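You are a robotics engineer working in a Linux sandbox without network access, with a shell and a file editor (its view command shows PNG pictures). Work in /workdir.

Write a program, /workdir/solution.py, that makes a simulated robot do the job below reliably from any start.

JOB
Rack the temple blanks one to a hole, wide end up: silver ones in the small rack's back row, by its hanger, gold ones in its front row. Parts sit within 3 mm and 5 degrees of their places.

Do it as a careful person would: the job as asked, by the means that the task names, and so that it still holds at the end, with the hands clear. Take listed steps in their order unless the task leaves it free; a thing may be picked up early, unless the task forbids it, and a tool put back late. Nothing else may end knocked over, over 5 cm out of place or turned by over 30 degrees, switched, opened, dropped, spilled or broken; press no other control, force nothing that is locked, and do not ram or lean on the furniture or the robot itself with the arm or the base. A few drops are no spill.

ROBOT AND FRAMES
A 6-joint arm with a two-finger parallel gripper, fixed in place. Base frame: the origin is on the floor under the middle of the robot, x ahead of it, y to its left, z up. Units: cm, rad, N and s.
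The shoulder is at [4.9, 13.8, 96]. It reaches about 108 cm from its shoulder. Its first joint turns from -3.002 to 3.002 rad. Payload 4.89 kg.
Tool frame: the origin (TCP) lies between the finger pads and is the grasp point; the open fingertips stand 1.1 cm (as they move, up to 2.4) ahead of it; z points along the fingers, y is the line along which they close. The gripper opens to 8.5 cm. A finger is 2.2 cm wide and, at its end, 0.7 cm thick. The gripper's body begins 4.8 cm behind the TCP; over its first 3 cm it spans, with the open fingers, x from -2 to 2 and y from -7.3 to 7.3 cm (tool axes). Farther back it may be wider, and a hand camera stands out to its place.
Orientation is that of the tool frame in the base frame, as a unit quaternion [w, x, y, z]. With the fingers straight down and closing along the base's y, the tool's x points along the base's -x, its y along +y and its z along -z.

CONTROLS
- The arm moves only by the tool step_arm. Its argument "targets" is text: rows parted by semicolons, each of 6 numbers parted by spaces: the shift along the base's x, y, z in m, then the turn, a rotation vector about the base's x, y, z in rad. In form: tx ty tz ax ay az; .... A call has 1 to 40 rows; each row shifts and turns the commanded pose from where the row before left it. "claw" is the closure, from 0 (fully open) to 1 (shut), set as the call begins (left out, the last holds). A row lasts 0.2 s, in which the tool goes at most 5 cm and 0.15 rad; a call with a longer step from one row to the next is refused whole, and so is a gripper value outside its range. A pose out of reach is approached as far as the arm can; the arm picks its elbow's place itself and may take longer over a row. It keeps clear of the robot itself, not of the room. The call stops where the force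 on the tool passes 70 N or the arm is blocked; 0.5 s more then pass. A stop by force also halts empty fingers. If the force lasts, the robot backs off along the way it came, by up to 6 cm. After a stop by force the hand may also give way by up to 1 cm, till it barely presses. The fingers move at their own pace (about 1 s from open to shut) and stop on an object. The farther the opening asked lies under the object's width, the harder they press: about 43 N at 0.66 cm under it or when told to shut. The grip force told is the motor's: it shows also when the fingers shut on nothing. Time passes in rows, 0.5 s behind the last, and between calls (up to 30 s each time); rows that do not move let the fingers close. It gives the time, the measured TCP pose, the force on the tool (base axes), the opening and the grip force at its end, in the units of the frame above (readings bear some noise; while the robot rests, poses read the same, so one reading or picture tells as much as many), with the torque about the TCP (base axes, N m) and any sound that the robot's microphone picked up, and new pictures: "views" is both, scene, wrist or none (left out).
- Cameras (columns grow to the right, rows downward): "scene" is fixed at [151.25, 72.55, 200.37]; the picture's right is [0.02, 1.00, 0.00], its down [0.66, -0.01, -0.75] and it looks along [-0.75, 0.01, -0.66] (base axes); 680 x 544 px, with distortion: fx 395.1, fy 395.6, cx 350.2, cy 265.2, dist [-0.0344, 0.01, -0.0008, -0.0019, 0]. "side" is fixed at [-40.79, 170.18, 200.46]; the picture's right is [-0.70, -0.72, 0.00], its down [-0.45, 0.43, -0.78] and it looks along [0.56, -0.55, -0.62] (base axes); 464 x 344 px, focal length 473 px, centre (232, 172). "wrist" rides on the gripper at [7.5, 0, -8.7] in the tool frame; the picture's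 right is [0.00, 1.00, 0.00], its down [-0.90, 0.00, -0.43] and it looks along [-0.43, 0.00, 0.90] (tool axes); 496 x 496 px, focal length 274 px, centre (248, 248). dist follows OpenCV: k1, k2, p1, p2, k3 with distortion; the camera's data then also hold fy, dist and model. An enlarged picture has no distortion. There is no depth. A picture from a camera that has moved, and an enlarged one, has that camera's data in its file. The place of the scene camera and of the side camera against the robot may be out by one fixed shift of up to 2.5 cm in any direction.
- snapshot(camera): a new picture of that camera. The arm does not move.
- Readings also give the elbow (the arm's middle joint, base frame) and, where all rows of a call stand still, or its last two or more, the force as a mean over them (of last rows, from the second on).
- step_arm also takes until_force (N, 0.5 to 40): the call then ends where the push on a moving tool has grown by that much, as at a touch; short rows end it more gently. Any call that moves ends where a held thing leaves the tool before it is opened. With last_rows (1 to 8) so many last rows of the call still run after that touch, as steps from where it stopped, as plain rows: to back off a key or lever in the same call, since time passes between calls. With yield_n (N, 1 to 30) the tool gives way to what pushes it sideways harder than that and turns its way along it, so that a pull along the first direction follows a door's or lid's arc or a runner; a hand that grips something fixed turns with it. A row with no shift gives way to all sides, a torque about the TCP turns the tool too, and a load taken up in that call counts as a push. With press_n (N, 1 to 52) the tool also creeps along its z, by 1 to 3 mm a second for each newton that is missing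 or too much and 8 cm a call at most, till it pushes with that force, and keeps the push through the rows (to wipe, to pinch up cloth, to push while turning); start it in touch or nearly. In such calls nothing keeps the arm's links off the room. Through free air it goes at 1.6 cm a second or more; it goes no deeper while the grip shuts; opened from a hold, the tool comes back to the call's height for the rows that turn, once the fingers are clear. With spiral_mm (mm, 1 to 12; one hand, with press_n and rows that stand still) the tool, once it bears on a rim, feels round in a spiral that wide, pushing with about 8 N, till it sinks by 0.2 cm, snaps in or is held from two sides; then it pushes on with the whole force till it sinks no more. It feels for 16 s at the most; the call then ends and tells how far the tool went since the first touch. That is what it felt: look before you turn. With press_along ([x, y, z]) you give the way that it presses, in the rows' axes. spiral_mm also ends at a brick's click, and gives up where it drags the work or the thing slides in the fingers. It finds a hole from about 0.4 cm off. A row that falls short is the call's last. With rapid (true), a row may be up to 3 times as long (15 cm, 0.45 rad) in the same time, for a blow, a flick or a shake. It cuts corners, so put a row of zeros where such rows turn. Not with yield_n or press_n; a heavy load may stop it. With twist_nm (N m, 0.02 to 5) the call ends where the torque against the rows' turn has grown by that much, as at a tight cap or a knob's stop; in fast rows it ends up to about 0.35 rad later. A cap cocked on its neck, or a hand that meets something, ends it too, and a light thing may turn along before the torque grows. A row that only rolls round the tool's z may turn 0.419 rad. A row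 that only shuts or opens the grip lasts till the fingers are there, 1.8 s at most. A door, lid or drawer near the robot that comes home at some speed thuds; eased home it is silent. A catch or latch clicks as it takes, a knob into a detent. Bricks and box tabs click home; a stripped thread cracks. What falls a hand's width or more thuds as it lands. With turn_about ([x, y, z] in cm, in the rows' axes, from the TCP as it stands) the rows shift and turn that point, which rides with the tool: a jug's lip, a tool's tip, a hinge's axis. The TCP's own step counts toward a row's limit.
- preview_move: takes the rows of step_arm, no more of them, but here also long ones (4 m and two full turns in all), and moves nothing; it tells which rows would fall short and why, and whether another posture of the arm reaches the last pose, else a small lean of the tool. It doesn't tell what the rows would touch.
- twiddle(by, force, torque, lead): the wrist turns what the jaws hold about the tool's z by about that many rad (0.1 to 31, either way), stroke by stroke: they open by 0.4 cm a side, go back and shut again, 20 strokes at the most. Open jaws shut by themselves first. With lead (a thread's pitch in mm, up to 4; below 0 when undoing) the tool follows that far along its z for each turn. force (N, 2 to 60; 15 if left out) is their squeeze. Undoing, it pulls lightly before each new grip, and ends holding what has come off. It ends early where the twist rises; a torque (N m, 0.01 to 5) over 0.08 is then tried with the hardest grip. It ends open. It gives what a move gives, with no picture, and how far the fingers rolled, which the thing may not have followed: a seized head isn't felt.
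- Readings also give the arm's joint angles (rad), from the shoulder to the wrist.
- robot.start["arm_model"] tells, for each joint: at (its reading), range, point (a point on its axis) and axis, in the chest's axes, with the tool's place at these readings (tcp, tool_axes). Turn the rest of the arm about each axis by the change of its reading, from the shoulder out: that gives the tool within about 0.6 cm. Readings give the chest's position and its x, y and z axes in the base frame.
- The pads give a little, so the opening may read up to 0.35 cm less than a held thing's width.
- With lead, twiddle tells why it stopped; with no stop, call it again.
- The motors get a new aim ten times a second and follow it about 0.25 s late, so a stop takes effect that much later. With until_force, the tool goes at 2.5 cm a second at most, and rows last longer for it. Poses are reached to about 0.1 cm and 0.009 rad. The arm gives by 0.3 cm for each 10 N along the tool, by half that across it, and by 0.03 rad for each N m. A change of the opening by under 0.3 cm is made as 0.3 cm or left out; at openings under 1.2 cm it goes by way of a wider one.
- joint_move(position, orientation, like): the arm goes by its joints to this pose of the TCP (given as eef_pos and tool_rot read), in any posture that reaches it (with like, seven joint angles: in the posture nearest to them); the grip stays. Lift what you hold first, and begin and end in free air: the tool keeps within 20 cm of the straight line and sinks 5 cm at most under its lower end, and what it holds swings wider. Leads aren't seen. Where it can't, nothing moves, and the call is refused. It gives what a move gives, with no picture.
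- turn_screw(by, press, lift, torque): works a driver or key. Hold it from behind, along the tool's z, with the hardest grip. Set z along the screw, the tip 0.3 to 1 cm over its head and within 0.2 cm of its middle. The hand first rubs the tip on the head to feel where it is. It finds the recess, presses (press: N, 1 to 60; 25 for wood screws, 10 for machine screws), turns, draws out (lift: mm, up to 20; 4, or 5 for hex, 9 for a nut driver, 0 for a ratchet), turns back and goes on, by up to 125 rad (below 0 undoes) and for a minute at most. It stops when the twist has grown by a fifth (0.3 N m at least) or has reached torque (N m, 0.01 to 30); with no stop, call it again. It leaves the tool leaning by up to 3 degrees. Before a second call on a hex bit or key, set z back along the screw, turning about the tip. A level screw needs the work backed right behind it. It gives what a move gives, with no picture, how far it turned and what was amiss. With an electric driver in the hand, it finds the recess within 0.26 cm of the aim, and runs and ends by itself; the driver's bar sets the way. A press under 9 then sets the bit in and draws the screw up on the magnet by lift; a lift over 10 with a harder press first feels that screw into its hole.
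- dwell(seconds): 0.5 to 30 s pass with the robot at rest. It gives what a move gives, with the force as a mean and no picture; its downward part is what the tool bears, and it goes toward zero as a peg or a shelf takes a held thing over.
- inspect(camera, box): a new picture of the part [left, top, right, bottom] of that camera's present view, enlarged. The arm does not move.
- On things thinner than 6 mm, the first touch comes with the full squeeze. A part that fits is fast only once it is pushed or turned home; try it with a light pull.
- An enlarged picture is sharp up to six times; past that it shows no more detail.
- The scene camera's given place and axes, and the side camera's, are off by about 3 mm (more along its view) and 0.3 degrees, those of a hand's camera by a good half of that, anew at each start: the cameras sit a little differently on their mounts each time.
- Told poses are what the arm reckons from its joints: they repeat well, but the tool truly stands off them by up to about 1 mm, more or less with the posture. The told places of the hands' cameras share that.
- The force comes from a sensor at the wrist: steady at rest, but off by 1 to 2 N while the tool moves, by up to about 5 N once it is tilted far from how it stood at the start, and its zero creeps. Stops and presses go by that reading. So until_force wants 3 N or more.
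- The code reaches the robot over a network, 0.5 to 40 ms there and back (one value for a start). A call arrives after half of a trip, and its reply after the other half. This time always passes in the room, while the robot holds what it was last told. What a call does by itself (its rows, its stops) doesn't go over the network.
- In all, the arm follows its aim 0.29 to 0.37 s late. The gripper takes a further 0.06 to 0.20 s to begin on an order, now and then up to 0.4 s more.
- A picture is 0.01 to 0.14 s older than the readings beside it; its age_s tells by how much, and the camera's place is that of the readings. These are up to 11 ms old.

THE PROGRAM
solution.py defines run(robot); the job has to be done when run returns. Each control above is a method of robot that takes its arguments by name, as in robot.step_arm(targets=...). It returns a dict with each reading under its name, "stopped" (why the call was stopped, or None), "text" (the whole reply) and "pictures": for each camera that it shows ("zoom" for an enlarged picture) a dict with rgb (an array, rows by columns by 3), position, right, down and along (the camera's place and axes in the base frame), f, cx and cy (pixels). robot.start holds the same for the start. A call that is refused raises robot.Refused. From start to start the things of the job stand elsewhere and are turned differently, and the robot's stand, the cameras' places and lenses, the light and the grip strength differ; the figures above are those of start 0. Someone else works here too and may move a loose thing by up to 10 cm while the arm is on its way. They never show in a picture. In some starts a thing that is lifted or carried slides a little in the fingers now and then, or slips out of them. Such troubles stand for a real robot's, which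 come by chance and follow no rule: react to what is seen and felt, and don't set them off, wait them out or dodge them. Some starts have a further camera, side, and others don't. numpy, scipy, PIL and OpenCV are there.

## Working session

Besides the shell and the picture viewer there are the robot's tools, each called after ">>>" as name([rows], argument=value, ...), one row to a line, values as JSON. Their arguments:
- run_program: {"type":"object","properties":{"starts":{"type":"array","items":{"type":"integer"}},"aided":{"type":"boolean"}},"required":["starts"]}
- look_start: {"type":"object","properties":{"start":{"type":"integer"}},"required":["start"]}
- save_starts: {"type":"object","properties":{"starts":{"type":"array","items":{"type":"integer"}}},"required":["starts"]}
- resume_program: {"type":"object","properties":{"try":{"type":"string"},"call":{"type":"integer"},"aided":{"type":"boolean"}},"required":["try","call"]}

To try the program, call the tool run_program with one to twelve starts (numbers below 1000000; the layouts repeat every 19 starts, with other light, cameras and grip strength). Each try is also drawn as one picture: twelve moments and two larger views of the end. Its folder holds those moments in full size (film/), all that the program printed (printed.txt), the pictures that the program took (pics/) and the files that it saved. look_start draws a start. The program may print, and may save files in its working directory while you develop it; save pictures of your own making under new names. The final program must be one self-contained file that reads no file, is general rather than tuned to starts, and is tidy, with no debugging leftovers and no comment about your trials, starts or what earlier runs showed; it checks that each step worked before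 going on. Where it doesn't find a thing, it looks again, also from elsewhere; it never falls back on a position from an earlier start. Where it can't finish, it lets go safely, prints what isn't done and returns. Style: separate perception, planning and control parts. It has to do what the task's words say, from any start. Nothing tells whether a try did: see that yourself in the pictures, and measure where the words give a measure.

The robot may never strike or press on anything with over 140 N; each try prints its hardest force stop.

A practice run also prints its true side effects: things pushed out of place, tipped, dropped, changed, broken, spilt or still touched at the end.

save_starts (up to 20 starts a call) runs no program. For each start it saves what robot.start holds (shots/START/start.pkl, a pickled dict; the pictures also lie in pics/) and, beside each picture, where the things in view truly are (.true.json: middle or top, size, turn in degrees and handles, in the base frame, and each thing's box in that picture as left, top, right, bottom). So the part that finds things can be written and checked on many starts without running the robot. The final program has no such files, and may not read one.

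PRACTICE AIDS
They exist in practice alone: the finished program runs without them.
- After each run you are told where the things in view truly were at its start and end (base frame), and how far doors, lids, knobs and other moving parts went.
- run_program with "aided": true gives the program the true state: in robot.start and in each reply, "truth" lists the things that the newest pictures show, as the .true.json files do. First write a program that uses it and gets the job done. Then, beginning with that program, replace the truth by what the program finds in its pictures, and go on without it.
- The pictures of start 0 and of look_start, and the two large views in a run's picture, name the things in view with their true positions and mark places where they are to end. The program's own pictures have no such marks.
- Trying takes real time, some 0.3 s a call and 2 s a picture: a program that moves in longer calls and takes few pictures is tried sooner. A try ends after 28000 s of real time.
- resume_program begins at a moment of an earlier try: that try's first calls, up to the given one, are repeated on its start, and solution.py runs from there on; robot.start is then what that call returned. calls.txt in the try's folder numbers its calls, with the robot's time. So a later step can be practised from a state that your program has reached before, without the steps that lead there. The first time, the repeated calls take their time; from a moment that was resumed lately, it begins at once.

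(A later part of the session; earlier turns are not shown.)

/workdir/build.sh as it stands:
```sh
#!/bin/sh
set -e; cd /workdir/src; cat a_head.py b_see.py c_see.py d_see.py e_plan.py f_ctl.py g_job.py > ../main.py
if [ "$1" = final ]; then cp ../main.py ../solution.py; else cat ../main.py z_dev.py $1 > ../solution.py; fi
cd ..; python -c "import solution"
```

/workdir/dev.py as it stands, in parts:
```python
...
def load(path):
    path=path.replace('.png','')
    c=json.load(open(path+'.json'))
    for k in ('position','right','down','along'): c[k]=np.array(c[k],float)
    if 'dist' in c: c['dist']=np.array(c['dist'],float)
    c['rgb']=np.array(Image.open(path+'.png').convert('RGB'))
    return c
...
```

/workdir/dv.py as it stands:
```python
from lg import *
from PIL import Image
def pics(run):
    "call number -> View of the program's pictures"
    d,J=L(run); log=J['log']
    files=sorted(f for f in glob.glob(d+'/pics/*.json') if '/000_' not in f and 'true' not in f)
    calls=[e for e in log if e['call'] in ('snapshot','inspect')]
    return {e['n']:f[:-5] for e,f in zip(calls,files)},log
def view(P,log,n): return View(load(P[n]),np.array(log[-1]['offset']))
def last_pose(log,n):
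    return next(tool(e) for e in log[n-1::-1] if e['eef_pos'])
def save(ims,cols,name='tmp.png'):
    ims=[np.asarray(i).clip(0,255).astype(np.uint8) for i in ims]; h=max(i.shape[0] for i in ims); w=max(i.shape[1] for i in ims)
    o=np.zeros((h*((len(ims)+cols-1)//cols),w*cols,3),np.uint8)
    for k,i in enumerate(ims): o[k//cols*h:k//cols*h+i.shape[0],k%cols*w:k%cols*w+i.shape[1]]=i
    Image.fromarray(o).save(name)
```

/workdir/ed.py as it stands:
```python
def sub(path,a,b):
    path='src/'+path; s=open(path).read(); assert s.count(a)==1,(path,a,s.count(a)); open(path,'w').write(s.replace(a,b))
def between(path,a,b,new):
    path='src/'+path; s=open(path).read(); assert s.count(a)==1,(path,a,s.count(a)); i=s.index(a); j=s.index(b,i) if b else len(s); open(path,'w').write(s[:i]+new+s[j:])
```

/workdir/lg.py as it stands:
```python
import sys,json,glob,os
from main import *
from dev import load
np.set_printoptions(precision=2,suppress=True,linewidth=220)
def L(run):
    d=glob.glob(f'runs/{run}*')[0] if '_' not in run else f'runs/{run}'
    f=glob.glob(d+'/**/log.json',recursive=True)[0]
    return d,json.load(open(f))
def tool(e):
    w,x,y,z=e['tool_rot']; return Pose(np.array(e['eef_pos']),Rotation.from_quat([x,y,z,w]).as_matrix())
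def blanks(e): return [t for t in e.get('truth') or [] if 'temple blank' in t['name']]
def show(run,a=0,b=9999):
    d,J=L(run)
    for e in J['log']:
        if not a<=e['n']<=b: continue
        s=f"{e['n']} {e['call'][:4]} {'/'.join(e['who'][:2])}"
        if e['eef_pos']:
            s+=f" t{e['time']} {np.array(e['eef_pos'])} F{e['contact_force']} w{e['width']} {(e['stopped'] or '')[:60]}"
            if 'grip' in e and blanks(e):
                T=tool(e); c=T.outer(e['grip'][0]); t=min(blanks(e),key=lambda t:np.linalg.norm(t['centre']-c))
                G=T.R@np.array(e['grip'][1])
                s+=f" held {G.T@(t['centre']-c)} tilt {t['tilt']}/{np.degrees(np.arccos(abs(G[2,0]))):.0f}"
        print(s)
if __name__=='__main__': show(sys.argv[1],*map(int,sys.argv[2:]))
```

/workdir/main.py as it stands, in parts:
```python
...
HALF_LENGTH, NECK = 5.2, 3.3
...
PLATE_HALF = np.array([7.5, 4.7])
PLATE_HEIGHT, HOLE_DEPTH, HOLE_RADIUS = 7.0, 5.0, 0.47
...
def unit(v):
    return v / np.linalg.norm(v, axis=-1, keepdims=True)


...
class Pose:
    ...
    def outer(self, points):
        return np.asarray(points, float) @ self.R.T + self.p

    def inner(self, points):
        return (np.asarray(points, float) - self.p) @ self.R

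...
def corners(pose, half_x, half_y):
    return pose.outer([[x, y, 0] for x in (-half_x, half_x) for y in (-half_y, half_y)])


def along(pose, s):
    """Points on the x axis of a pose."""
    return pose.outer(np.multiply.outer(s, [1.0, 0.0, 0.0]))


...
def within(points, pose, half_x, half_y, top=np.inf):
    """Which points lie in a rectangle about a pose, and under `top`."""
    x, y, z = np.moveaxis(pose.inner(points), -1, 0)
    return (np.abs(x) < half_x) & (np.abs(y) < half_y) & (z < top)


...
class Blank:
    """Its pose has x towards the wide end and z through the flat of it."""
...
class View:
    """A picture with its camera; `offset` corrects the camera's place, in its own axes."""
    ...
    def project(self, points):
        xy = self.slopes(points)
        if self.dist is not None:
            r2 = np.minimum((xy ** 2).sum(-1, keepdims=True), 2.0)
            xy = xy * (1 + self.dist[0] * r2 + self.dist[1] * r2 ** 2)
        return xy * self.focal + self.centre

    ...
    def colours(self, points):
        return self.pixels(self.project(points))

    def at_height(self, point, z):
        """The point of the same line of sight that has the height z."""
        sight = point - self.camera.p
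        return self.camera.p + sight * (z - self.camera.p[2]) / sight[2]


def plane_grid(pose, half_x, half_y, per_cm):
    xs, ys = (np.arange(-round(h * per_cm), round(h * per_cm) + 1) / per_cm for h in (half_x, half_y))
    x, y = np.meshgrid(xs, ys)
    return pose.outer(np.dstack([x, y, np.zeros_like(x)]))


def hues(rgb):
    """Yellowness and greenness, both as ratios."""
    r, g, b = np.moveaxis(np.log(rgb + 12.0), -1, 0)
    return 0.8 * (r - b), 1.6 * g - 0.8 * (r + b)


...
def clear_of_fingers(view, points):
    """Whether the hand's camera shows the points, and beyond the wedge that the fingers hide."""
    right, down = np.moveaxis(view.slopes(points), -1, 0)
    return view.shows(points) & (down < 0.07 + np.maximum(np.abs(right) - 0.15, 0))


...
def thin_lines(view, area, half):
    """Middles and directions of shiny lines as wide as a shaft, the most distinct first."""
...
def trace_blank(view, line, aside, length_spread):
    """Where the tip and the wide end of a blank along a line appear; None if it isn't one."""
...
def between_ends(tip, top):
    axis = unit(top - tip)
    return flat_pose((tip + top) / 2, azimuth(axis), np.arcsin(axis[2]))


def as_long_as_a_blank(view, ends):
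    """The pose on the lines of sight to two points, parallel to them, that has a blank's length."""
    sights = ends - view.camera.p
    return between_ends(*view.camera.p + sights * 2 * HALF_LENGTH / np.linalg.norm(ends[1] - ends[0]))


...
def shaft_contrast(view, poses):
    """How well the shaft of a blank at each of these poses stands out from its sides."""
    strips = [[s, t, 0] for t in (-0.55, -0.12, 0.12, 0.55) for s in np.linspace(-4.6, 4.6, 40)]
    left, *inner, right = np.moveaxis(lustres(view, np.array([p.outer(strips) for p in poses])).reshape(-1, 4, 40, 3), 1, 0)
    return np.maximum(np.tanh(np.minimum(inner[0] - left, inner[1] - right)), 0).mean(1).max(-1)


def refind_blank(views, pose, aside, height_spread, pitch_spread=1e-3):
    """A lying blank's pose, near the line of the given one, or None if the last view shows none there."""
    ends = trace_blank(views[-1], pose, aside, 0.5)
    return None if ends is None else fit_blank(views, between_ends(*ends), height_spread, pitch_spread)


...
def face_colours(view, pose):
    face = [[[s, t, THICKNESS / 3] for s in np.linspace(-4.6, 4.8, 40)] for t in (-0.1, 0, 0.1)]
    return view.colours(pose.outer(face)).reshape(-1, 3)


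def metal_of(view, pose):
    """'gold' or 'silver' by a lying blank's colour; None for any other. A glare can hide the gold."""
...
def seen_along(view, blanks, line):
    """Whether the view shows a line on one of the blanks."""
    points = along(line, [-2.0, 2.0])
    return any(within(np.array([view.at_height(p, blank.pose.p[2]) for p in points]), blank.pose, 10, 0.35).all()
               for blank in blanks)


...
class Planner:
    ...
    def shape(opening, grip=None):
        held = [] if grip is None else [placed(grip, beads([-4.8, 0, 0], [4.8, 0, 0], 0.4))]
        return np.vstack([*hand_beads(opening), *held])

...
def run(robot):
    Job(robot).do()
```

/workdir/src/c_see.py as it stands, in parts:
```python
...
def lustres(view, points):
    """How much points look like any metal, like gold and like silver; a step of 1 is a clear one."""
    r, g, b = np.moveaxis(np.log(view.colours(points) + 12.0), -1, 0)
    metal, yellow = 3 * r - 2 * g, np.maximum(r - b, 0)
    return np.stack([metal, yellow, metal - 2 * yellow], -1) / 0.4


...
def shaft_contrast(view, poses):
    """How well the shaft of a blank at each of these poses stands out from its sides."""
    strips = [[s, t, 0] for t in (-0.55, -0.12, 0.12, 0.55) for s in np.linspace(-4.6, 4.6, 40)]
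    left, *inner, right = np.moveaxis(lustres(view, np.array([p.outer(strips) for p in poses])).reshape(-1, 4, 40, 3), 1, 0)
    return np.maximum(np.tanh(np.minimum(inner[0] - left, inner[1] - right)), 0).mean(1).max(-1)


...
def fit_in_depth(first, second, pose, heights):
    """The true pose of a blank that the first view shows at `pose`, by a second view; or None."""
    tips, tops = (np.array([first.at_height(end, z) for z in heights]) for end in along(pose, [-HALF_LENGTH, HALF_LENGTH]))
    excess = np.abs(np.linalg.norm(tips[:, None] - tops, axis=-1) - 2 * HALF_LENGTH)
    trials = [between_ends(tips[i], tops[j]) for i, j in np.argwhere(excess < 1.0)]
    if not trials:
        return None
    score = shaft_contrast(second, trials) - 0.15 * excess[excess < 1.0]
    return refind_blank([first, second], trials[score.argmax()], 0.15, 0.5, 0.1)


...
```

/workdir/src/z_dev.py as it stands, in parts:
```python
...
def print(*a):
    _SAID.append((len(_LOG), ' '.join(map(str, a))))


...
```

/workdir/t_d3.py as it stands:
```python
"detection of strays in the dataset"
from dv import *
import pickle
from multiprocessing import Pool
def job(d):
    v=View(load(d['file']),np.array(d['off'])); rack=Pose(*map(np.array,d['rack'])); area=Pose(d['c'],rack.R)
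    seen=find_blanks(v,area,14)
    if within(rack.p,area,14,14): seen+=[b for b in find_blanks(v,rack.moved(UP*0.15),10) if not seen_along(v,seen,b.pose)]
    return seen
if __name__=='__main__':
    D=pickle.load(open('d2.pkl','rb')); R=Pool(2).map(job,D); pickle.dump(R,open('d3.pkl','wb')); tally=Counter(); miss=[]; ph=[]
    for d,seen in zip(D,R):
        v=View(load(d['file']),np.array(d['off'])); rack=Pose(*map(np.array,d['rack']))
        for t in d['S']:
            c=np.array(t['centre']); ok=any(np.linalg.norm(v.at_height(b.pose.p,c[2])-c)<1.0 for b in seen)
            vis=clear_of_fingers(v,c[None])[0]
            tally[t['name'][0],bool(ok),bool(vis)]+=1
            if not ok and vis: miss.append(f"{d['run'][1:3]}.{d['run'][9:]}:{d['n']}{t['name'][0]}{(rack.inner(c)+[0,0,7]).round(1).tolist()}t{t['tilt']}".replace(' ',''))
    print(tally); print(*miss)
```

```bash
cd /workdir; ls runs/017_start9/pics | grep json | grep -v true | sort | sed -n '1,6p;100,104p'; python - <<'EOF'
from ed import *
sub('/workdir/dv.py',"and 'true' not in f)","and 'true' not in f); files.sort(key=lambda f:int(os.path.basename(f).split('_')[0]))")
EOF
cat ed.py; cat > t_c1.py <<'EOF'
"all traced lines in scans, with truth labels"
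from dv import *
import pickle
from multiprocessing import Pool
def job(run):
    P,log=pics(run); out=[]; k=0
    for i,e in enumerate(log):
        if e['who'][:2]!=['zoom','scan'] or e['n'] not in P: continue
        k+=1
        if run[:3]=='017' and k%2: continue
        T=blanks(log[i-1]); v=view(P,log,e['n']); rack=Pose(*map(np.array,e['rack']))
        area=Pose(v.at_height(v.camera.p+v.camera.R[:,2],78.1),rack.R); found=[]
        for line in thin_lines(v,area,14)[:70]:
            ends=None if seen_along(v,found,line) else trace_blank(v,line,0.2,3.5)
            if ends is None or not clear_of_fingers(v,ends+0.3*unit(ends-ends[::-1])).all(): continue
            pose=as_long_as_a_blank(v,ends)
            if seen_along(v,found,pose): continue
            t=min(T,key=lambda t:np.linalg.norm(v.at_height(pose.p,t['centre'][2])-t['centre']),default=None)
            dist=np.linalg.norm(v.at_height(pose.p,t['centre'][2])-t['centre']) if t else 99
            if dist<1.3: found.append(Blank(pose,''))
            out.append(dict(run=run,n=e['n'],file=P[e['n']],off=log[-1]['offset'],pose=pose,dist=dist,t=t,rgb=face_colours(v,pose),rack=rack))
    return out
if __name__=='__main__':
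    runs=[os.path.basename(p) for p in glob.glob('runs/017*')+glob.glob('runs/012*')]
    D=sum(Pool(2).map(job,runs,1),[]); pickle.dump(D,open('c1.pkl','wb')); print(len(D))
EOF
time OMP_NUM_THREADS=1 python t_c1.py
```

```text
000_scene.json
000_side.json
000_wrist.json
002_wrist.json
003_zoom.json
007_zoom.json
1094_zoom.json
1096_zoom.json
1098_zoom.json
109_zoom.json
1100_zoom.json
def sub(path,a,b):
    path='src/'+path; s=open(path).read(); assert s.count(a)==1,(path,a,s.count(a)); open(path,'w').write(s.replace(a,b))
def between(path,a,b,new):
    path='src/'+path; s=open(path).read(); assert s.count(a)==1,(path,a,s.count(a)); i=s.index(a); j=s.index(b,i) if b else len(s); open(path,'w').write(s[:i]+new+s[j:])
3957Traceback (most recent call last):
  File "<stdin>", line 2, in <module>
  File "/workdir/ed.py", line 2, in sub
    path='src/'+path; s=open(path).read(); assert s.count(a)==1,(path,a,s.count(a)); open(path,'w').write(s.replace(a,b))
                        ~~~~^^^^^^
FileNotFoundError: [Errno 2] No such file or directory: 'src//workdir/dv.py'

real	5m35.225s
user	9m22.818s
sys	1m29.762s
```

```bash
cd /workdir; python - <<'EOF'
from ed import *
sub('../dv.py',"and 'true' not in f)","and 'true' not in f); files.sort(key=lambda f:int(os.path.basename(f).split('_')[0]))")
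EOF
cat > t_c2.py <<'EOF'
from dv import *
import pickle
D=pickle.load(open('c1.pkl','rb'))
big={r for r in {d['run'] for d in D} if len(L(r)[1]['log'])>=1000}; print(big)
D=[d for d in D if d['run'] not in big]
def feat(d):
    y,g=hues(d['rgb']); top=y>=np.percentile(y,70)
    return [np.percentile(y,70),np.median(y),np.median(g-np.maximum(y,0)/2),np.median(g-np.maximum(y,0)),np.median(d['rgb']),np.median(g[top]/(y[top]+1e-6)),np.median(d['rgb'][:,0])]
for d in D: d['f']=np.array(feat(d)); d['k']=d['t']['name'][0] if d['dist']<1.3 else 'p'
pickle.dump(D,open('c2.pkl','wb'))
print(Counter(d['k'] for d in D))
W=700; ims=[]
for ax,ay,rx,ry in ((0,3,(-.5,1.3),(-.7,.5)),(0,6,(-.5,1.3),(0,260))):
    im=np.full((W,W,3),255,np.uint8)
    def P(x,y): return int((x-rx[0])/(rx[1]-rx[0])*W),int(W-(y-ry[0])/(ry[1]-ry[0])*W)
    for x in np.arange(-.4,1.3,.2): cv2.line(im,P(x,ry[0]),P(x,ry[1]),(220,220,220),1); cv2.putText(im,f'{x:.1f}',P(x,ry[0]+.01*(ry[1]-ry[0])),0,.4,(0,0,0))
    for y in (np.arange(-.6,.5,.1) if ay==3 else range(0,260,20)): cv2.line(im,P(rx[0],y),P(rx[1],y),(220,220,220),1); cv2.putText(im,f'{y:.1f}',P(rx[0],y),0,.4,(0,0,0))
    for d in D: cv2.circle(im,P(d['f'][ax],d['f'][ay]),2,dict(g=(230,150,0),s=(0,0,255),p=(255,0,0))[d['k']],-1 if d['k']!='p' else 1)
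    ims.append(im)
save(ims,2)
EOF
python t_c2.py
```

```text
{'017_start16', '017_start9'}
Counter({'p': 1642, 'g': 470, 's': 280})
```

View /workdir/tmp.png

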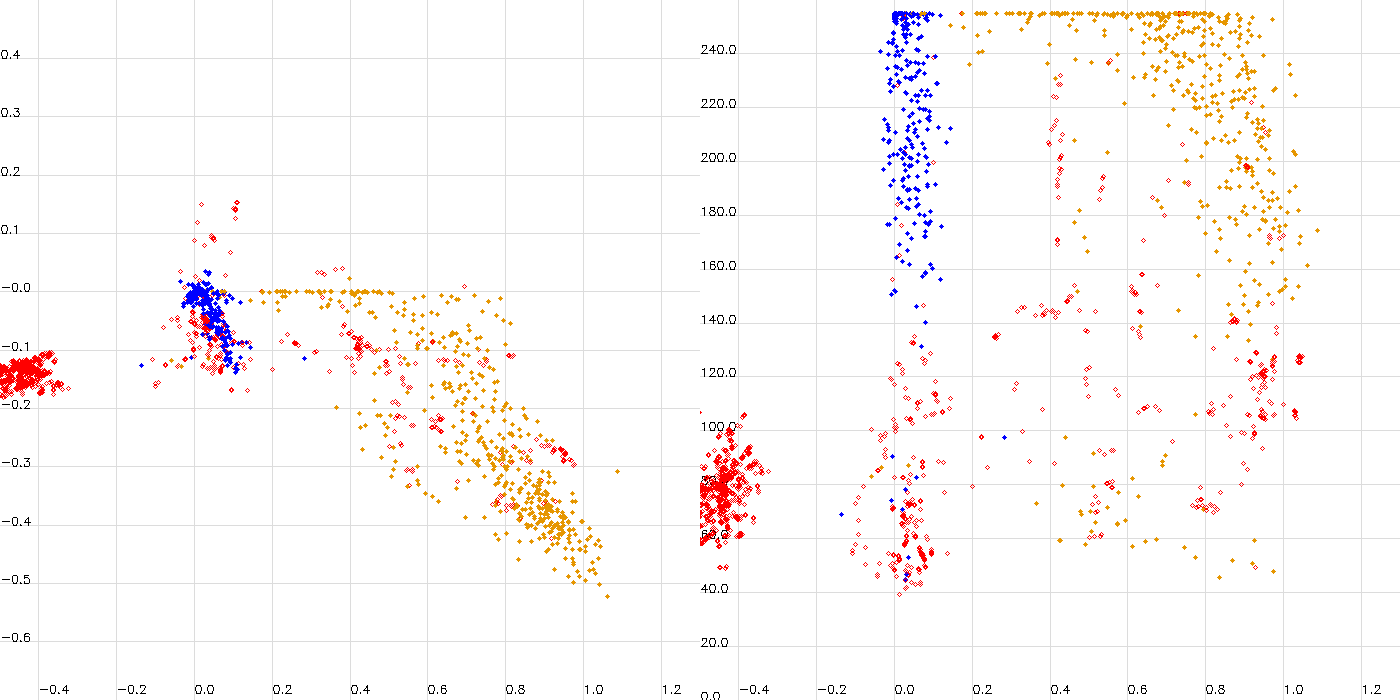

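```bash
cd /workdir; python - <<'EOF'
from ed import *
between('c_see.py','def metal_of','def held_metal','''def metal_of(view, pose):
    """'gold' or 'silver' by a lying blank's colour; None for any other. A glare pales or hides the gold."""
    rgb = face_colours(view, pose)
    yellow, green = hues(rgb)
    glare = np.median(rgb[:, 0]) > 220
    if np.percentile(yellow, 70) > (0.16 if glare else 0.33):
        yellowest = yellow >= np.percentile(yellow, 70)
        return "gold" if 0.1 < np.median(green[yellowest] / yellow[yellowest]) < 1.5 else None
    greener = np.median(green - np.maximum(yellow, 0))
    return "silver" if np.median(yellow) > -0.2 and greener < 0.06 and np.median(rgb) > 85 else None


''')
EOF
./build.sh; cat > t_c3.py <<'EOF'
from dv import *
import pickle
D=pickle.load(open('c2.pkl','rb')); ims=[]; tally=Counter(); seen=Counter()
import main
for d in D:
    main.face_colours=lambda v,p:d['rgb']
    m=main.metal_of(None,None); tally[d['k'],m]+=1
    if d['k']=='p' and m:
        q=d['rack'].inner(d['pose'].p); key=(d['run'],tuple(np.round(q[:2]/4))); seen[key]+=1
        if seen[key]>1: continue
        v=View(load(d['file']),np.array(d['off'])); c=d['pose'].p
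        uv=v.project(c); s=np.linalg.norm(v.project(c+v.camera.R[:,0]*8)-uv)
        im=v.rgb.astype(np.uint8).copy()
        for p in v.project(along(d['pose'],[-5.6,5.6])): cv2.circle(im,tuple(map(int,p)),5,(255,0,0),-1)
        im=cv2.getRectSubPix(im,(int(2*s),int(2*s)),tuple(map(float,uv))); im=cv2.resize(im,(150,150),interpolation=cv2.INTER_AREA)
        cv2.putText(im,f"{len(ims)} {d['run'][1:3]}.{d['run'][9:]}:{d['n']}{m[0]} z{c[2]-76:.0f}",(2,12),0,0.4,(255,0,255),1); ims.append(im)
print(tally,len(ims)); save(ims[:96],12)
EOF
python t_c3.py
```

```text
Counter({('p', None): 1403, ('g', 'gold'): 460, ('s', 'silver'): 272, ('p', 'gold'): 163, ('p', 'silver'): 76, ('g', 'silver'): 9, ('s', None): 8, ('g', None): 1}) 74
```

View /workdir/tmp.png

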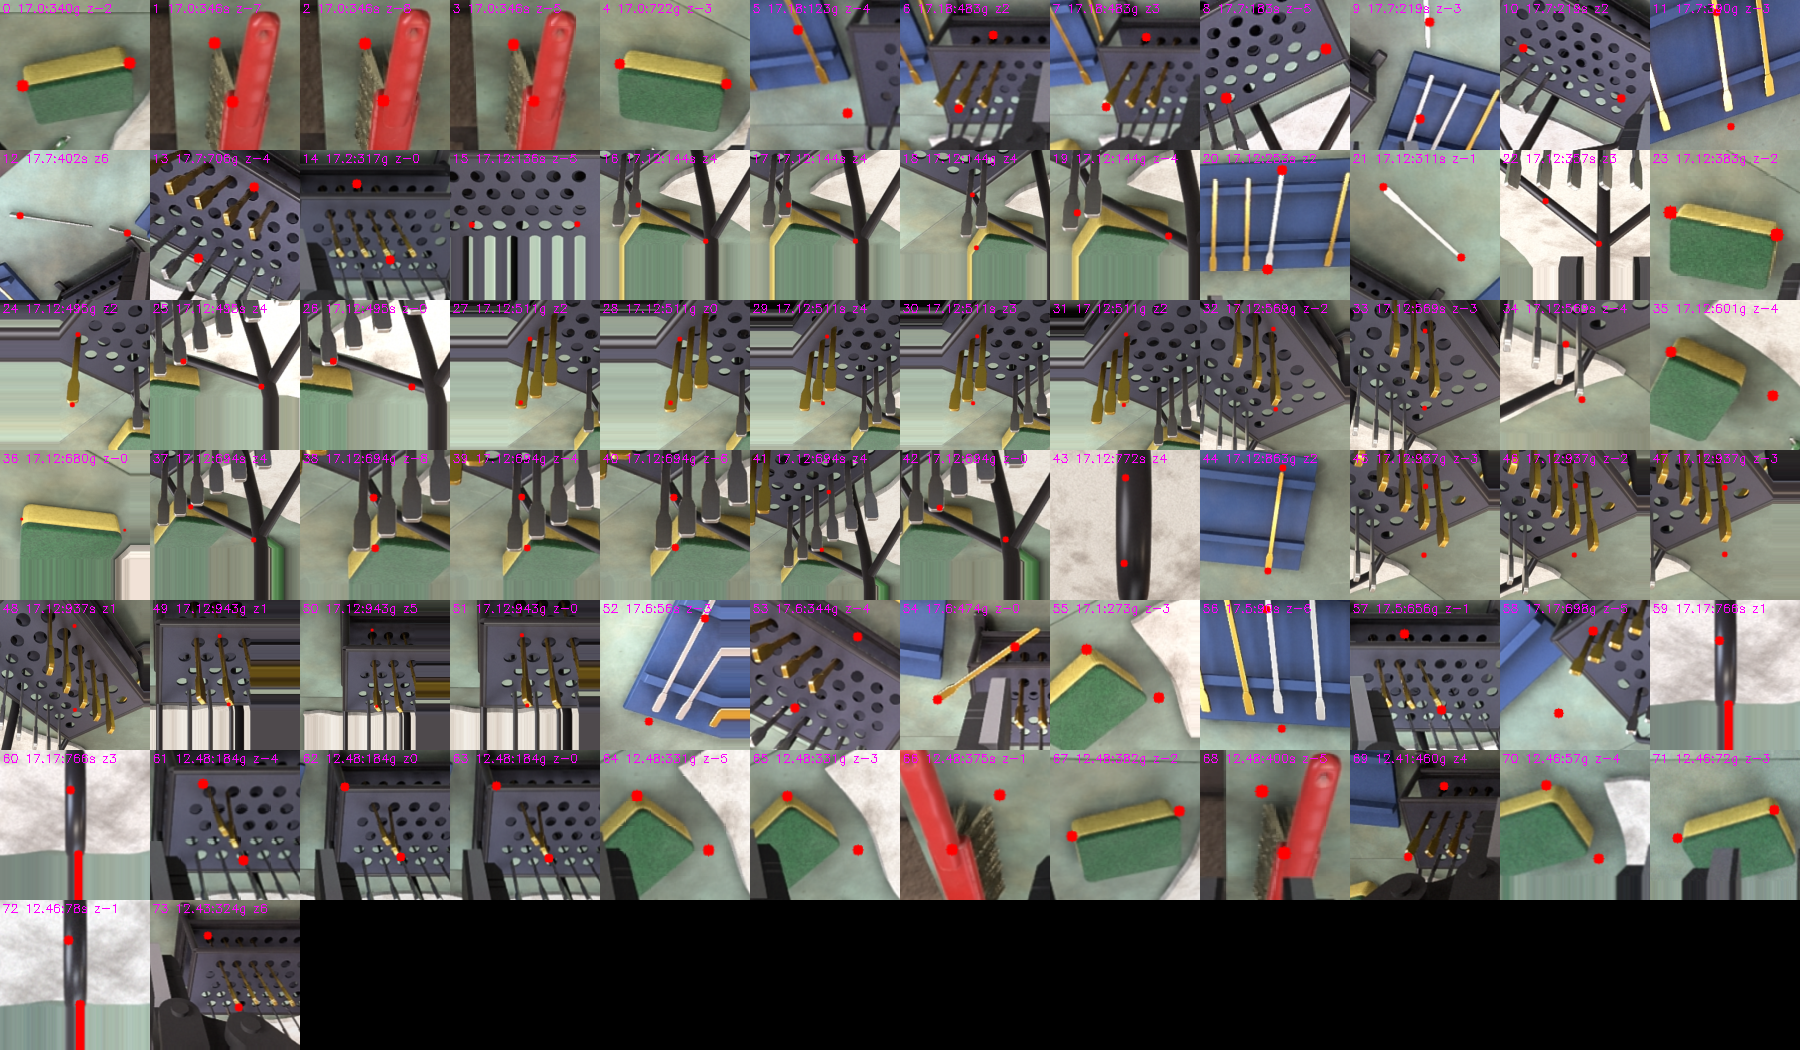

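```bash
cd /workdir; cat > t_c4.py <<'EOF'
from dv import *
import pickle,main
D=pickle.load(open('c2.pkl','rb')); rows=[]; fc=main.face_colours
cache={}
for d in D:
    main.face_colours=lambda v,p:d['rgb']
    m=main.metal_of(None,None); main.face_colours=fc
    if not m: continue
    if d['file'] not in cache: cache={d['file']:View(load(d['file']),np.array(d['off']))}
    v=cache[d['file']]; pose=d['pose']; q=d['rack'].inner(pose.p)
    kind='sponge' if d['k']=='p' and m=='gold' and q[1]>10 and q[0]>8 else d['k']
    if kind in 'gs': kind+='r' if abs(d['t']['centre'][2]-78.1)<.15 and d['t']['tilt']>87 else 'o'
    g=plane_grid(pose,4.5,1.5,20); rgb=np.log(v.colours(g)+12); prof=np.median(rgb[:,:150],1)
    c=prof[28:33].mean(0); 
    side=lambda k:np.linalg.norm(prof[30+k]-c)
    rows.append((kind,d['run'],d['n'],shaft_contrast(v,[pose])[0],min(side(11),side(-11)),np.linalg.norm(prof[41]-prof[19]),max(np.linalg.norm(prof[41]-prof[55]),np.linalg.norm(prof[19]-prof[5])),pose.p[2]-76))
for k in ('gr','go','sr','so','sponge','p'):
    a=np.array([r[3:] for r in rows if r[0]==k]); print(k,len(a))
    for j,name in enumerate(('contrast','minside','asym','outer','z')): print('   ',name,np.percentile(a[:,j],[0,2,10,50,90,98,100]))
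EOF
python t_c4.py
```

```text
gr 364
    contrast [0.55 0.89 0.99 1.   1.   1.   1.  ]
    minside [0.6  1.03 1.18 1.37 1.63 1.72 1.82]
    asym [0.01 0.02 0.03 0.14 0.28 0.44 1.82]
    outer [0.01 0.03 0.06 0.14 0.38 0.75 1.82]
    z [-4.3   1.55  1.96  2.23  2.37  2.5   2.76]
go 105
    contrast [0.29 0.31 0.44 0.88 0.98 1.   1.  ]
    minside [0.16 0.34 0.49 0.73 1.23 1.48 1.52]
    asym [0.01 0.01 0.02 0.1  0.4  0.67 0.75]
    outer [0.04 0.05 0.07 0.15 0.56 1.1  1.24]
    z [-6.31 -4.82 -3.88 -0.22  1.08  1.83  4.3 ]
sr 197
    contrast [0.51 0.99 0.99 1.   1.   1.   1.  ]
    minside [0.33 0.84 1.15 1.51 1.75 1.89 2.1 ]
    asym [0.   0.02 0.04 0.14 0.29 1.49 1.53]
    outer [0.01 0.02 0.06 0.13 0.27 1.52 1.61]
    z [-2.94  1.54  1.69  1.83  2.1   3.    3.25]
so 75
    contrast [0.08 0.08 0.13 0.79 0.95 0.97 0.98]
    minside [0.09 0.13 0.3  0.76 1.72 2.26 2.34]
    asym [0.01 0.02 0.04 0.16 0.4  0.98 1.16]
    outer [0.03 0.07 0.11 0.31 0.49 0.59 0.69]
    z [-3.7  -2.95 -0.97 -0.38  2.75  4.26  5.6 ]
sponge 75
    contrast [0.18 0.22 0.32 0.48 0.61 0.64 0.69]
    minside [0.05 0.07 0.24 0.38 0.7  1.2  1.21]
    asym [0.11 0.11 0.19 1.05 1.66 1.87 2.03]
    outer [0.04 0.07 0.17 0.52 1.04 1.34 1.6 ]
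    z [-7.69 -6.88 -4.73 -2.75 -0.11  3.96  4.39]
p 164
    contrast [0.03 0.21 0.31 0.59 0.92 1.   1.  ]
    minside [0.05 0.07 0.22 0.78 1.2  1.5  1.69]
    asym [0.01 0.01 0.03 0.14 1.51 1.91 2.27]
    outer [0.02 0.03 0.06 0.64 1.25 2.05 2.81]
    z [-8.08 -7.27 -4.06  0.92  4.28  5.73  6.02]
```

```bash
cd /workdir; python - <<'EOF'
from dv import *
for p in sorted(glob.glob('runs/012*'))[:12]:
    run=os.path.basename(p); d,J=L(run); log=J['log']; rack=Pose(*map(np.array,log[-1]['rack'])); T={}
    for e in [J['start']]+log:
        for t in e.get('truth') or []:
            if 'blank' not in t['name'] and 'centre' in t: T.setdefault(t['name'],t)
    print(run[9:],'; '.join(f"{k[:14]} {rack.inner(t['centre'])[:2].round().astype(int).tolist()}" for k,t in T.items()))
EOF
```

```text
38 small coating  [0, 1]; ribbed board [-25, -3]; steel strip [-62, 18]; sponge [21, 19]
39 small coating  [0, 1]; ribbed board [21, 0]; sponge [21, 20]
40 ribbed board [-25, -6]; small coating  [0, 1]; sponge [21, 19]; stained cotton [-4, 29]; pen [21, 37]
41 small coating  [0, 1]; ribbed board [-25, -8]; sponge [21, 19]
42 small coating  [0, 1]; ribbed board [24, -9]; sponge [21, 19]; steel strip [-61, 16]
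43 small coating  [0, 1]; ribbed board [24, -6]; sponge [21, 19]
44 ribbed board [22, -7]; small coating  [0, 0]; stained cotton [-4, 29]; steel strip [-62, 15]; sponge [21, 19]
45 ribbed board [-22, -5]; small coating  [0, 1]; sponge [21, 19]
46 small coating  [0, 1]; ribbed board [23, -9]; sponge [20, 20]; stained cotton [-4, 29]; steel strip [-62, 14]
47 small coating  [0, 1]; ribbed board [-23, -8]; sponge [21, 19]; stained cotton [-3, 29]
48 ribbed board [-26, -6]; small coating  [0, 0]; sponge [21, 17]; stained cotton [-3, 28]; pen [22, 35]; steel strip [-61, 17]
49 small coating  [0, 1]; ribbed board [21, -2]; sponge [21, 19]; stained cotton [-4, 29]
```

```bash
cd /workdir; python - <<'EOF'
from ed import *
sub('c_see.py','''def metal_of(view, pose):
''','''def edges_a_sponge(view, pose):
    """Whether a line runs beside a deep green face, as the yellow side of a scouring sponge does."""
    strips = view.colours(pose.outer([[[s, t, 0] for s in np.linspace(-4, 4, 17)] for t in (-1.6, -1, 1, 1.6)]))
    r, g, b = np.moveaxis(strips + 8.0, -1, 0)
    return ((g > 1.33 * r) & (g > 1.15 * b)).mean(1).max() > 0.4


def metal_of(view, pose):
''')
sub('c_see.py','''        return "gold" if 0.1 < np.median(green[yellowest] / yellow[yellowest]) < 1.5 else None
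''','''        golden = 0.1 < np.median(green[yellowest] / yellow[yellowest]) < 1.5
        return "gold" if golden and not edges_a_sponge(view, pose) else None
''')
EOF
./build.sh; cat > t_c5.py <<'EOF'
from dv import *
import pickle,main
D=pickle.load(open('c2.pkl','rb')); tally=Counter(); cache={}; ratio={}
for d in D:
    if d['f'][0]<0.16: continue
    if d['file'] not in cache: cache={d['file']:View(load(d['file']),np.array(d['off']))}
    v=cache[d['file']]; pose=d['pose']; q=d['rack'].inner(pose.p)
    kind='sponge' if d['k']=='p' and q[1]>10 and q[0]>8 else d['k']
    tally[kind,metal_of(v,pose)]+=1
    s=v.colours(pose.outer([[[s,t,0] for s in np.linspace(-4,4,17)] for t in (-1.6,-1,1,1.6)]))+8
    ratio.setdefault(kind,[]).append(np.percentile(s[...,1]/s[...,0],60,axis=1).max())
print(tally)
for k in ratio: print(k,np.percentile(ratio[k],[0,10,25,50,90,99,100]))
EOF
python t_c5.py; time OMP_NUM_THREADS=1 python t_d2.py; OMP_NUM_THREADS=1 python t_d3.py
```

```text
Counter({('g', 'gold'): 460, ('sponge', None): 95, ('p', 'gold'): 88, ('p', None): 87, ('sponge', 'silver'): 13, ('sponge', 'gold'): 13, ('s', 'silver'): 1})
g [0.94 1.03 1.13 1.2  1.25 1.28 1.32]
sponge [0.95 0.96 1.03 1.43 1.62 1.74 1.74]
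p [0.65 0.83 0.94 0.99 1.08 1.19 1.21]
s [1.09 1.09 1.09 1.09 1.09 1.09 1.09]
155 184
Counter({('s', True, True): 87, ('g', True, True): 72, ('s', False, True): 9, ('g', False, True): 8, ('g', False, False): 6, ('s', False, False): 2})
17.0:296s[-1.2,-4.4,3.8]t43 17.0:301s[2.8,-14.0,0.2]t89 17.0:461s[-1.3,-4.4,3.8]t43 17.0:526s[-1.3,-4.4,3.8]t43 17.18:346g[10.0,-5.2,0.3]t89 17.18:351g[-1.9,-10.5,0.3]t89 17.16:498s[-16.3,-3.2,2.4]t89 17.9:74s[0.3,-15.2,0.3]t89 17.9:315s[13.4,-13.7,0.3]t89 17.9:444g[-14.0,-3.6,0.7]t96 17.9:1164g[-11.9,-4.9,0.6]t96 17.12:887g[-10.0,-3.9,0.2]t89 17.6:474g[5.6,-4.8,7.1]t90 17.6:479g[5.6,-4.8,7.1]t90 17.5:265s[-9.6,-3.7,0.6]t83 17.17:105s[-11.9,-2.1,0.0]t90 17.17:678g[-8.4,-1.2,0.1]t90
real	0m5.503s
user	0m9.638s
sys	0m0.285s
```

```bash
cd /workdir; sed -i 's/(g > 1.33 \* r)/(g > 1.42 * r)/' src/c_see.py; ./build.sh; cat > t_d6.py <<'EOF'
"two-view fits of strays"
from dv import *
import pickle
from multiprocessing import Pool
def job(a):
    d,seen=a; out=[]
    v=View(load(d['file']),np.array(d['off'])); rack=Pose(*map(np.array,d['rack']))
    heights=76+np.arange(0,PLATE_HEIGHT+2.5,0.15)
    for n,f in d['sec']:
        w=View(load(f),np.array(d['off']))
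        def off(b):
            uv=w.project(corners(b.pose,8,4)); return np.linalg.norm((uv.min(0)+uv.max(0))/2-w.size/2)
        if not seen: continue
        b=min(seen,key=off)
        if off(b)>0.12*w.size[0]: continue
        t=min(d['T'],key=lambda t:np.linalg.norm(v.at_height(b.pose.p,t['centre'][2])-t['centre']))
        real=np.linalg.norm(v.at_height(b.pose.p,t['centre'][2])-t['centre'])<1.5
        try: pose=fit_in_depth(v,w,b.pose,heights)
        except TypeError: pose=fit_in_depth(v,w,b,heights)
        pose=pose if pose and metal_of(w,pose) else None
        if pose and within(pose.p,rack,*PLATE_HALF) and abs(pose.R[2,0])>.8: pose=None
        out.append(dict(run=d['run'],n=d['n'],m=n,files=(d['file'],f),off=d['off'],b=b,t=t,real=real,pose=pose,rack=rack))
    return out
if __name__=='__main__':
    D=pickle.load(open('d2.pkl','rb')); R=pickle.load(open('d3.pkl','rb'))
    O=sum(Pool(2).map(job,list(zip(D,R))),[]); pickle.dump(O,open('d6.pkl','wb')); tally=Counter(); bad=[]
    for k,o in enumerate(O):
        t=o['t']; tag=f"{k}={o['run'][1:3]}.{o['run'][9:]}:{o['n']}/{o['m']}{t['name'][0]}"
        if not o['real'] or t['tilt']<15: tally['phantom',bool(o['pose'])]+=1; bad+=[tag+'PH']*bool(o['pose']); continue
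        if not o['pose']: tally['lost']+=1; bad.append(tag+'lost'); continue
        p=o['pose']; e=p.inner(t['centre']); et=abs(np.degrees(np.arccos(p.R[2,0]))-t['tilt'])
        flip=min(et,abs(180-np.degrees(np.arccos(p.R[2,0]))-t['tilt']))
        good=abs(e[0])<.5 and abs(e[1])<.2 and abs(e[2])<.3 and flip<3.5; tally['good' if good else 'bad']+=1
        if not good: bad.append(tag+f"{e.round(1).tolist()}t{et:.0f}".replace(' ',''))
    print(tally); print(*bad)
EOF
time OMP_NUM_THREADS=1 python t_d6.py
```

```text
Counter({'good': 148, ('phantom', False): 66, 'bad': 25, 'lost': 20, ('phantom', True): 2})
1=17.0:296/298slost 7=17.0:450/456s[-2.1,0.8,-4.5]t37 9=17.0:461/465s[-2.9,0.4,-4.9]t30 12=17.0:470/476slost 16=17.0:511/517slost 17=17.0:526/528slost 21=17.0:533/539s[-2.7,-1.3,-3.5]t44 24=17.0:544/550s[2.2,0.8,-3.3]t36 27=17.18:123/127s[-0.1,-0.3,-0.1]t1 48=17.7:74/78slost 50=17.7:97/101slost 53=17.7:106/110s[1.7,1.1,-3.3]t35 55=17.7:115/119s[-0.5,0.5,-3.8]t34 58=17.7:176/180s[0.0,0.2,-0.4]t6 60=17.7:183/187s[2.8,-0.7,-4.3]t40 62=17.7:219/223slost 64=17.7:219/227sPH 65=17.7:219/229sPH 70=17.7:367/369s[-0.2,-0.2,-0.7]t5 71=17.7:395/397s[0.2,-0.2,-0.7]t3 72=17.7:395/399slost 83=17.16:89/91g[-0.2,-0.1,0.4]t1 84=17.16:89/93s[-0.0,-0.0,0.3]t0 85=17.16:89/97s[-0.2,0.4,-0.9]t2 88=17.16:299/301s[-0.2,-0.5,-0.8]t1 89=17.16:299/303g[-0.0,-0.1,0.3]t0 90=17.16:318/320slost 91=17.16:323/325slost 92=17.16:432/434g[-0.1,-0.0,0.4]t1 93=17.16:432/436s[2.3,-2.5,-3.2]t53 95=17.16:443/447slost 97=17.16:450/454slost 99=17.16:491/493slost 119=17.9:61/63slost 121=17.9:167/171slost 124=17.9:206/210slost 127=17.9:514/516slost 148=17.12:546/548g[-0.2,0.1,-0.3]t2 149=17.12:683/685g[-0.3,0.1,-0.7]t6 153=17.12:699/701g[0.0,0.1,0.1]t5 192=17.5:51/53slost 193=17.5:110/112s[-0.1,-0.0,-0.5]t5 194=17.5:115/117s[0.0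,0.1,-0.4]t8 195=17.5:122/124slost 200=17.5:338/340g[0.0,0.0,-0.3]t1 216=17.17:668/670glost 244=12.38:223/229s[-0.1,0.2,-0.5]t9
real	0m22.996s
user	0m39.126s
sys	0m1.100s
```

```bash
cd /workdir; cat > t_d7.py <<'EOF'
from dv import *
import pickle
O=pickle.load(open('d6.pkl','rb')); ims=[]
for k in map(int,sys.argv[1:]):
    o=O[k]; c=np.array(o['t']['centre'])
    for f in o['files']:
        v=View(load(f),np.array(o['off'])); im=v.rgb.astype(np.uint8).copy()
        uv=v.project(c); s=np.linalg.norm(v.project(c+v.camera.R[:,0]*7.5)-uv)
        for p,col in ((o['b'].pose,(255,0,0)),(o['pose'],(0,0,255))):
            if p and (col[0]==0 or f==o['files'][0]):
                for j,u in enumerate(v.project(along(p,[-5.6,5.6]))): cv2.circle(im,tuple(map(int,u)),int(s/40*(1+j*.6)),col,2)
        im=cv2.getRectSubPix(im,(int(2*s),int(2*s)),tuple(map(float,uv))); im=cv2.resize(im,(220,220),interpolation=cv2.INTER_AREA)
        cv2.putText(im,f"{k} z{c[2]-76:.1f} t{o['t']['tilt']}",(2,12),0,0.45,(255,0,255),1); ims.append(im)
save(ims,8)
EOF
python t_d7.py 7 12 21 48 50 53 58 60 62 70 72 85 88 90 93 95 119 121 124 127
```

```text
(no output)
```

View /workdir/tmp.png

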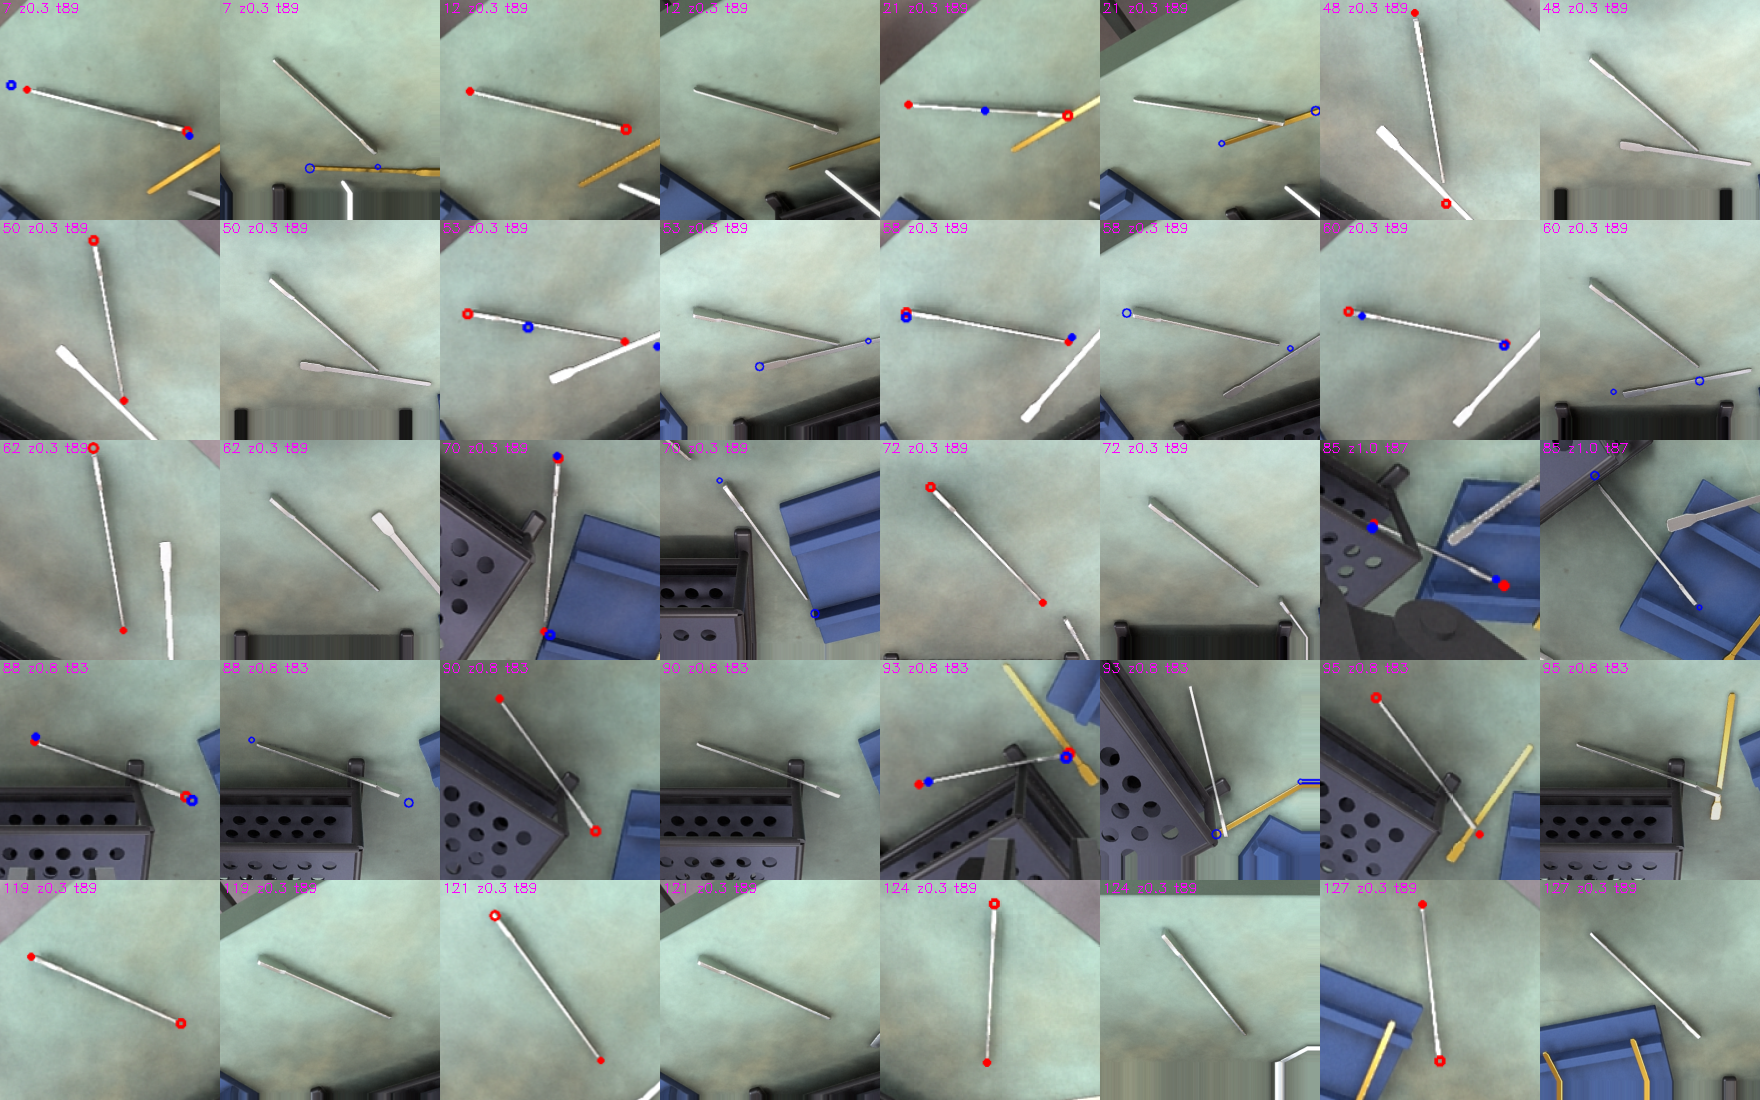

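```bash
cd /workdir; python - <<'EOF'
from ed import *
sub('c_see.py','''    """How much points look like any metal, like gold and like silver; a step of 1 is a clear one."""''','''    """How much points look like any metal, gold, bright silver and dull silver; a step of 1 is a clear one."""''')
sub('c_see.py','metal - 2 * yellow], -1)','metal - 2 * yellow, 4 * (r - g)], -1)')
sub('c_see.py','''    left, *inner, right = np.moveaxis(lustres(view, np.array([p.outer(strips) for p in poses])).reshape(-1, 4, 40, 3), 1, 0)
''','''    left, *inner, right = np.split(lustres(view, np.array([pose.outer(strips) for pose in poses])), 4, axis=1)
''')
sub('c_see.py','''    score = shaft_contrast(second, trials) - 0.15 * excess[excess < 1.0]
''','''    steepness = np.abs([trial.R[2, 0] for trial in trials])
    score = shaft_contrast(second, trials) - 0.15 * excess[excess < 1.0] - 0.3 * steepness
''')
sub('c_see.py','(-0.55, -0.12, 0.12, 0.55)','(-0.55, -0.09, 0.09, 0.55)')
EOF
./build.sh; OMP_NUM_THREADS=1 python t_d6.py
```

```text
Counter({'good': 161, ('phantom', False): 67, 'bad': 23, 'lost': 9, ('phantom', True): 1})
7=17.0:450/456slost 9=17.0:461/465slost 10=17.0:470/472g[-0.1,-0.1,-0.3]t0 16=17.0:511/517slost 17=17.0:526/528s[0.1,0.1,-0.5]t1 21=17.0:533/539slost 24=17.0:544/550slost 27=17.18:123/127s[-0.1,-0.3,-0.1]t1 50=17.7:97/101slost 65=17.7:219/229sPH 71=17.7:395/397s[0.2,-0.2,-0.6]t3 77=17.16:41/45s[-0.0,-0.1,0.2]t10 83=17.16:89/91g[-0.2,-0.1,0.4]t1 84=17.16:89/93s[-0.0,-0.0,0.3]t0 85=17.16:89/97s[0.0,0.3,-0.5]t8 89=17.16:299/303g[-0.0,-0.1,0.3]t0 90=17.16:318/320s[0.2,0.3,-0.7]t8 92=17.16:432/434g[-0.1,-0.0,0.4]t1 93=17.16:432/436s[2.3,-2.5,-3.1]t53 119=17.9:61/63s[-0.1,0.2,0.1]t4 124=17.9:206/210slost 127=17.9:514/516slost 148=17.12:546/548g[-0.2,0.1,-0.3]t2 149=17.12:683/685g[0.1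,0.3,-0.1]t5 153=17.12:699/701g[0.0,0.1,0.1]t5 180=17.1:253/257s[-0.6,-0.1,-0.0]t0 192=17.5:51/53s[-0.2,-0.0,-0.4]t0 193=17.5:110/112s[-0.3,-0.0,-0.5]t1 194=17.5:115/117s[0.2,0.1,-1.0]t0 195=17.5:122/124s[0.0,-0.1,-0.3]t4 200=17.5:338/340g[0.0,0.0,-0.3]t1 216=17.17:668/670glost 244=12.38:223/229s[-0.1,0.0,-0.4]t6
```

```bash
cd /workdir; cat > t_d8.py <<'EOF'
from dv import *
import pickle
O=pickle.load(open('d6.pkl','rb')); ims=[]
for k in map(int,sys.argv[1:]):
    o=O[k]; c=np.array(o['t']['centre']); v,w=(View(load(f),np.array(o['off'])) for f in o['files'])
    true=Pose(v.at_height(o['b'].pose.p,c[2]),o['b'].pose.R)
    g=plane_grid(true,7,1.5,25); l=lustres(w,g)
    tiles=[w.colours(g)]+[np.dstack([128+60*(l[...,j]-np.median(l[...,j]))]*3) for j in range(l.shape[-1])]
    ims.append(np.vstack(tiles))
    heights=76+np.arange(0,9.5,.15); pose=o['b'].pose
    tips,tops=(np.array([v.at_height(end,z) for z in heights]) for end in along(pose,[-HALF_LENGTH,HALF_LENGTH]))
    excess=np.abs(np.linalg.norm(tips[:,None]-tops,axis=-1)-2*HALF_LENGTH); trials=[between_ends(tips[i],tops[j]) for i,j in np.argwhere(excess<1)]
    sc=shaft_contrast(w,trials); s=sc-.15*excess[excess<1]-.3*np.abs([t.R[2,0] for t in trials]); b=trials[s.argmax()]
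    p=refind_blank([v,w],b,.15,.5,.1)
    print(k,'best',b.p-c,sc[s.argmax()].round(2),'true',shaft_contrast(w,[true]),'trace',p is not None,p and metal_of(w,p), p and np.median(face_colours(w,p),0))
save(ims,5)
EOF
python t_d8.py 7 9 16 21 24 50 124 127 216 194
```

```text
7 best [ 0.09 -0.05  0.  ] 0.45 true [0.44] trace True None [160.7  180.62 162.61]
9 best [-0.03  0.07  0.3 ] 0.45 true [0.13] trace True None [170.63 190.65 171.79]
16 best [0.04 0.21 0.23] 0.5 true [0.04] trace True None [154.9  168.43 153.61]
21 best [ 0.03 -0.04  0.23] 0.49 true [0.04] trace True None [163.72 178.87 163.47]
24 best [ 0.13 -0.04  0.15] 0.46 true [0.08] trace True None [167.7  186.47 168.78]
50 best [-0.07 -0.07  0.15] 0.42 true [0.06] trace True None [169.59 181.31 171.8 ]
124 best [-0.07  0.03  0.38] 0.46 true [0.11] trace True None [ 96.36 107.9   93.44]
127 best [-0.12 -0.05  0.3 ] 0.47 true [0.24] trace True None [141.08 155.42 144.46]
216 best [-0.16  0.05  0.35] 0.34 true [0.32] trace False None None
194 best [-0.01  0.07  0.6 ] 0.56 true [0.] trace True silver [85.04 90.57 82.53]
```

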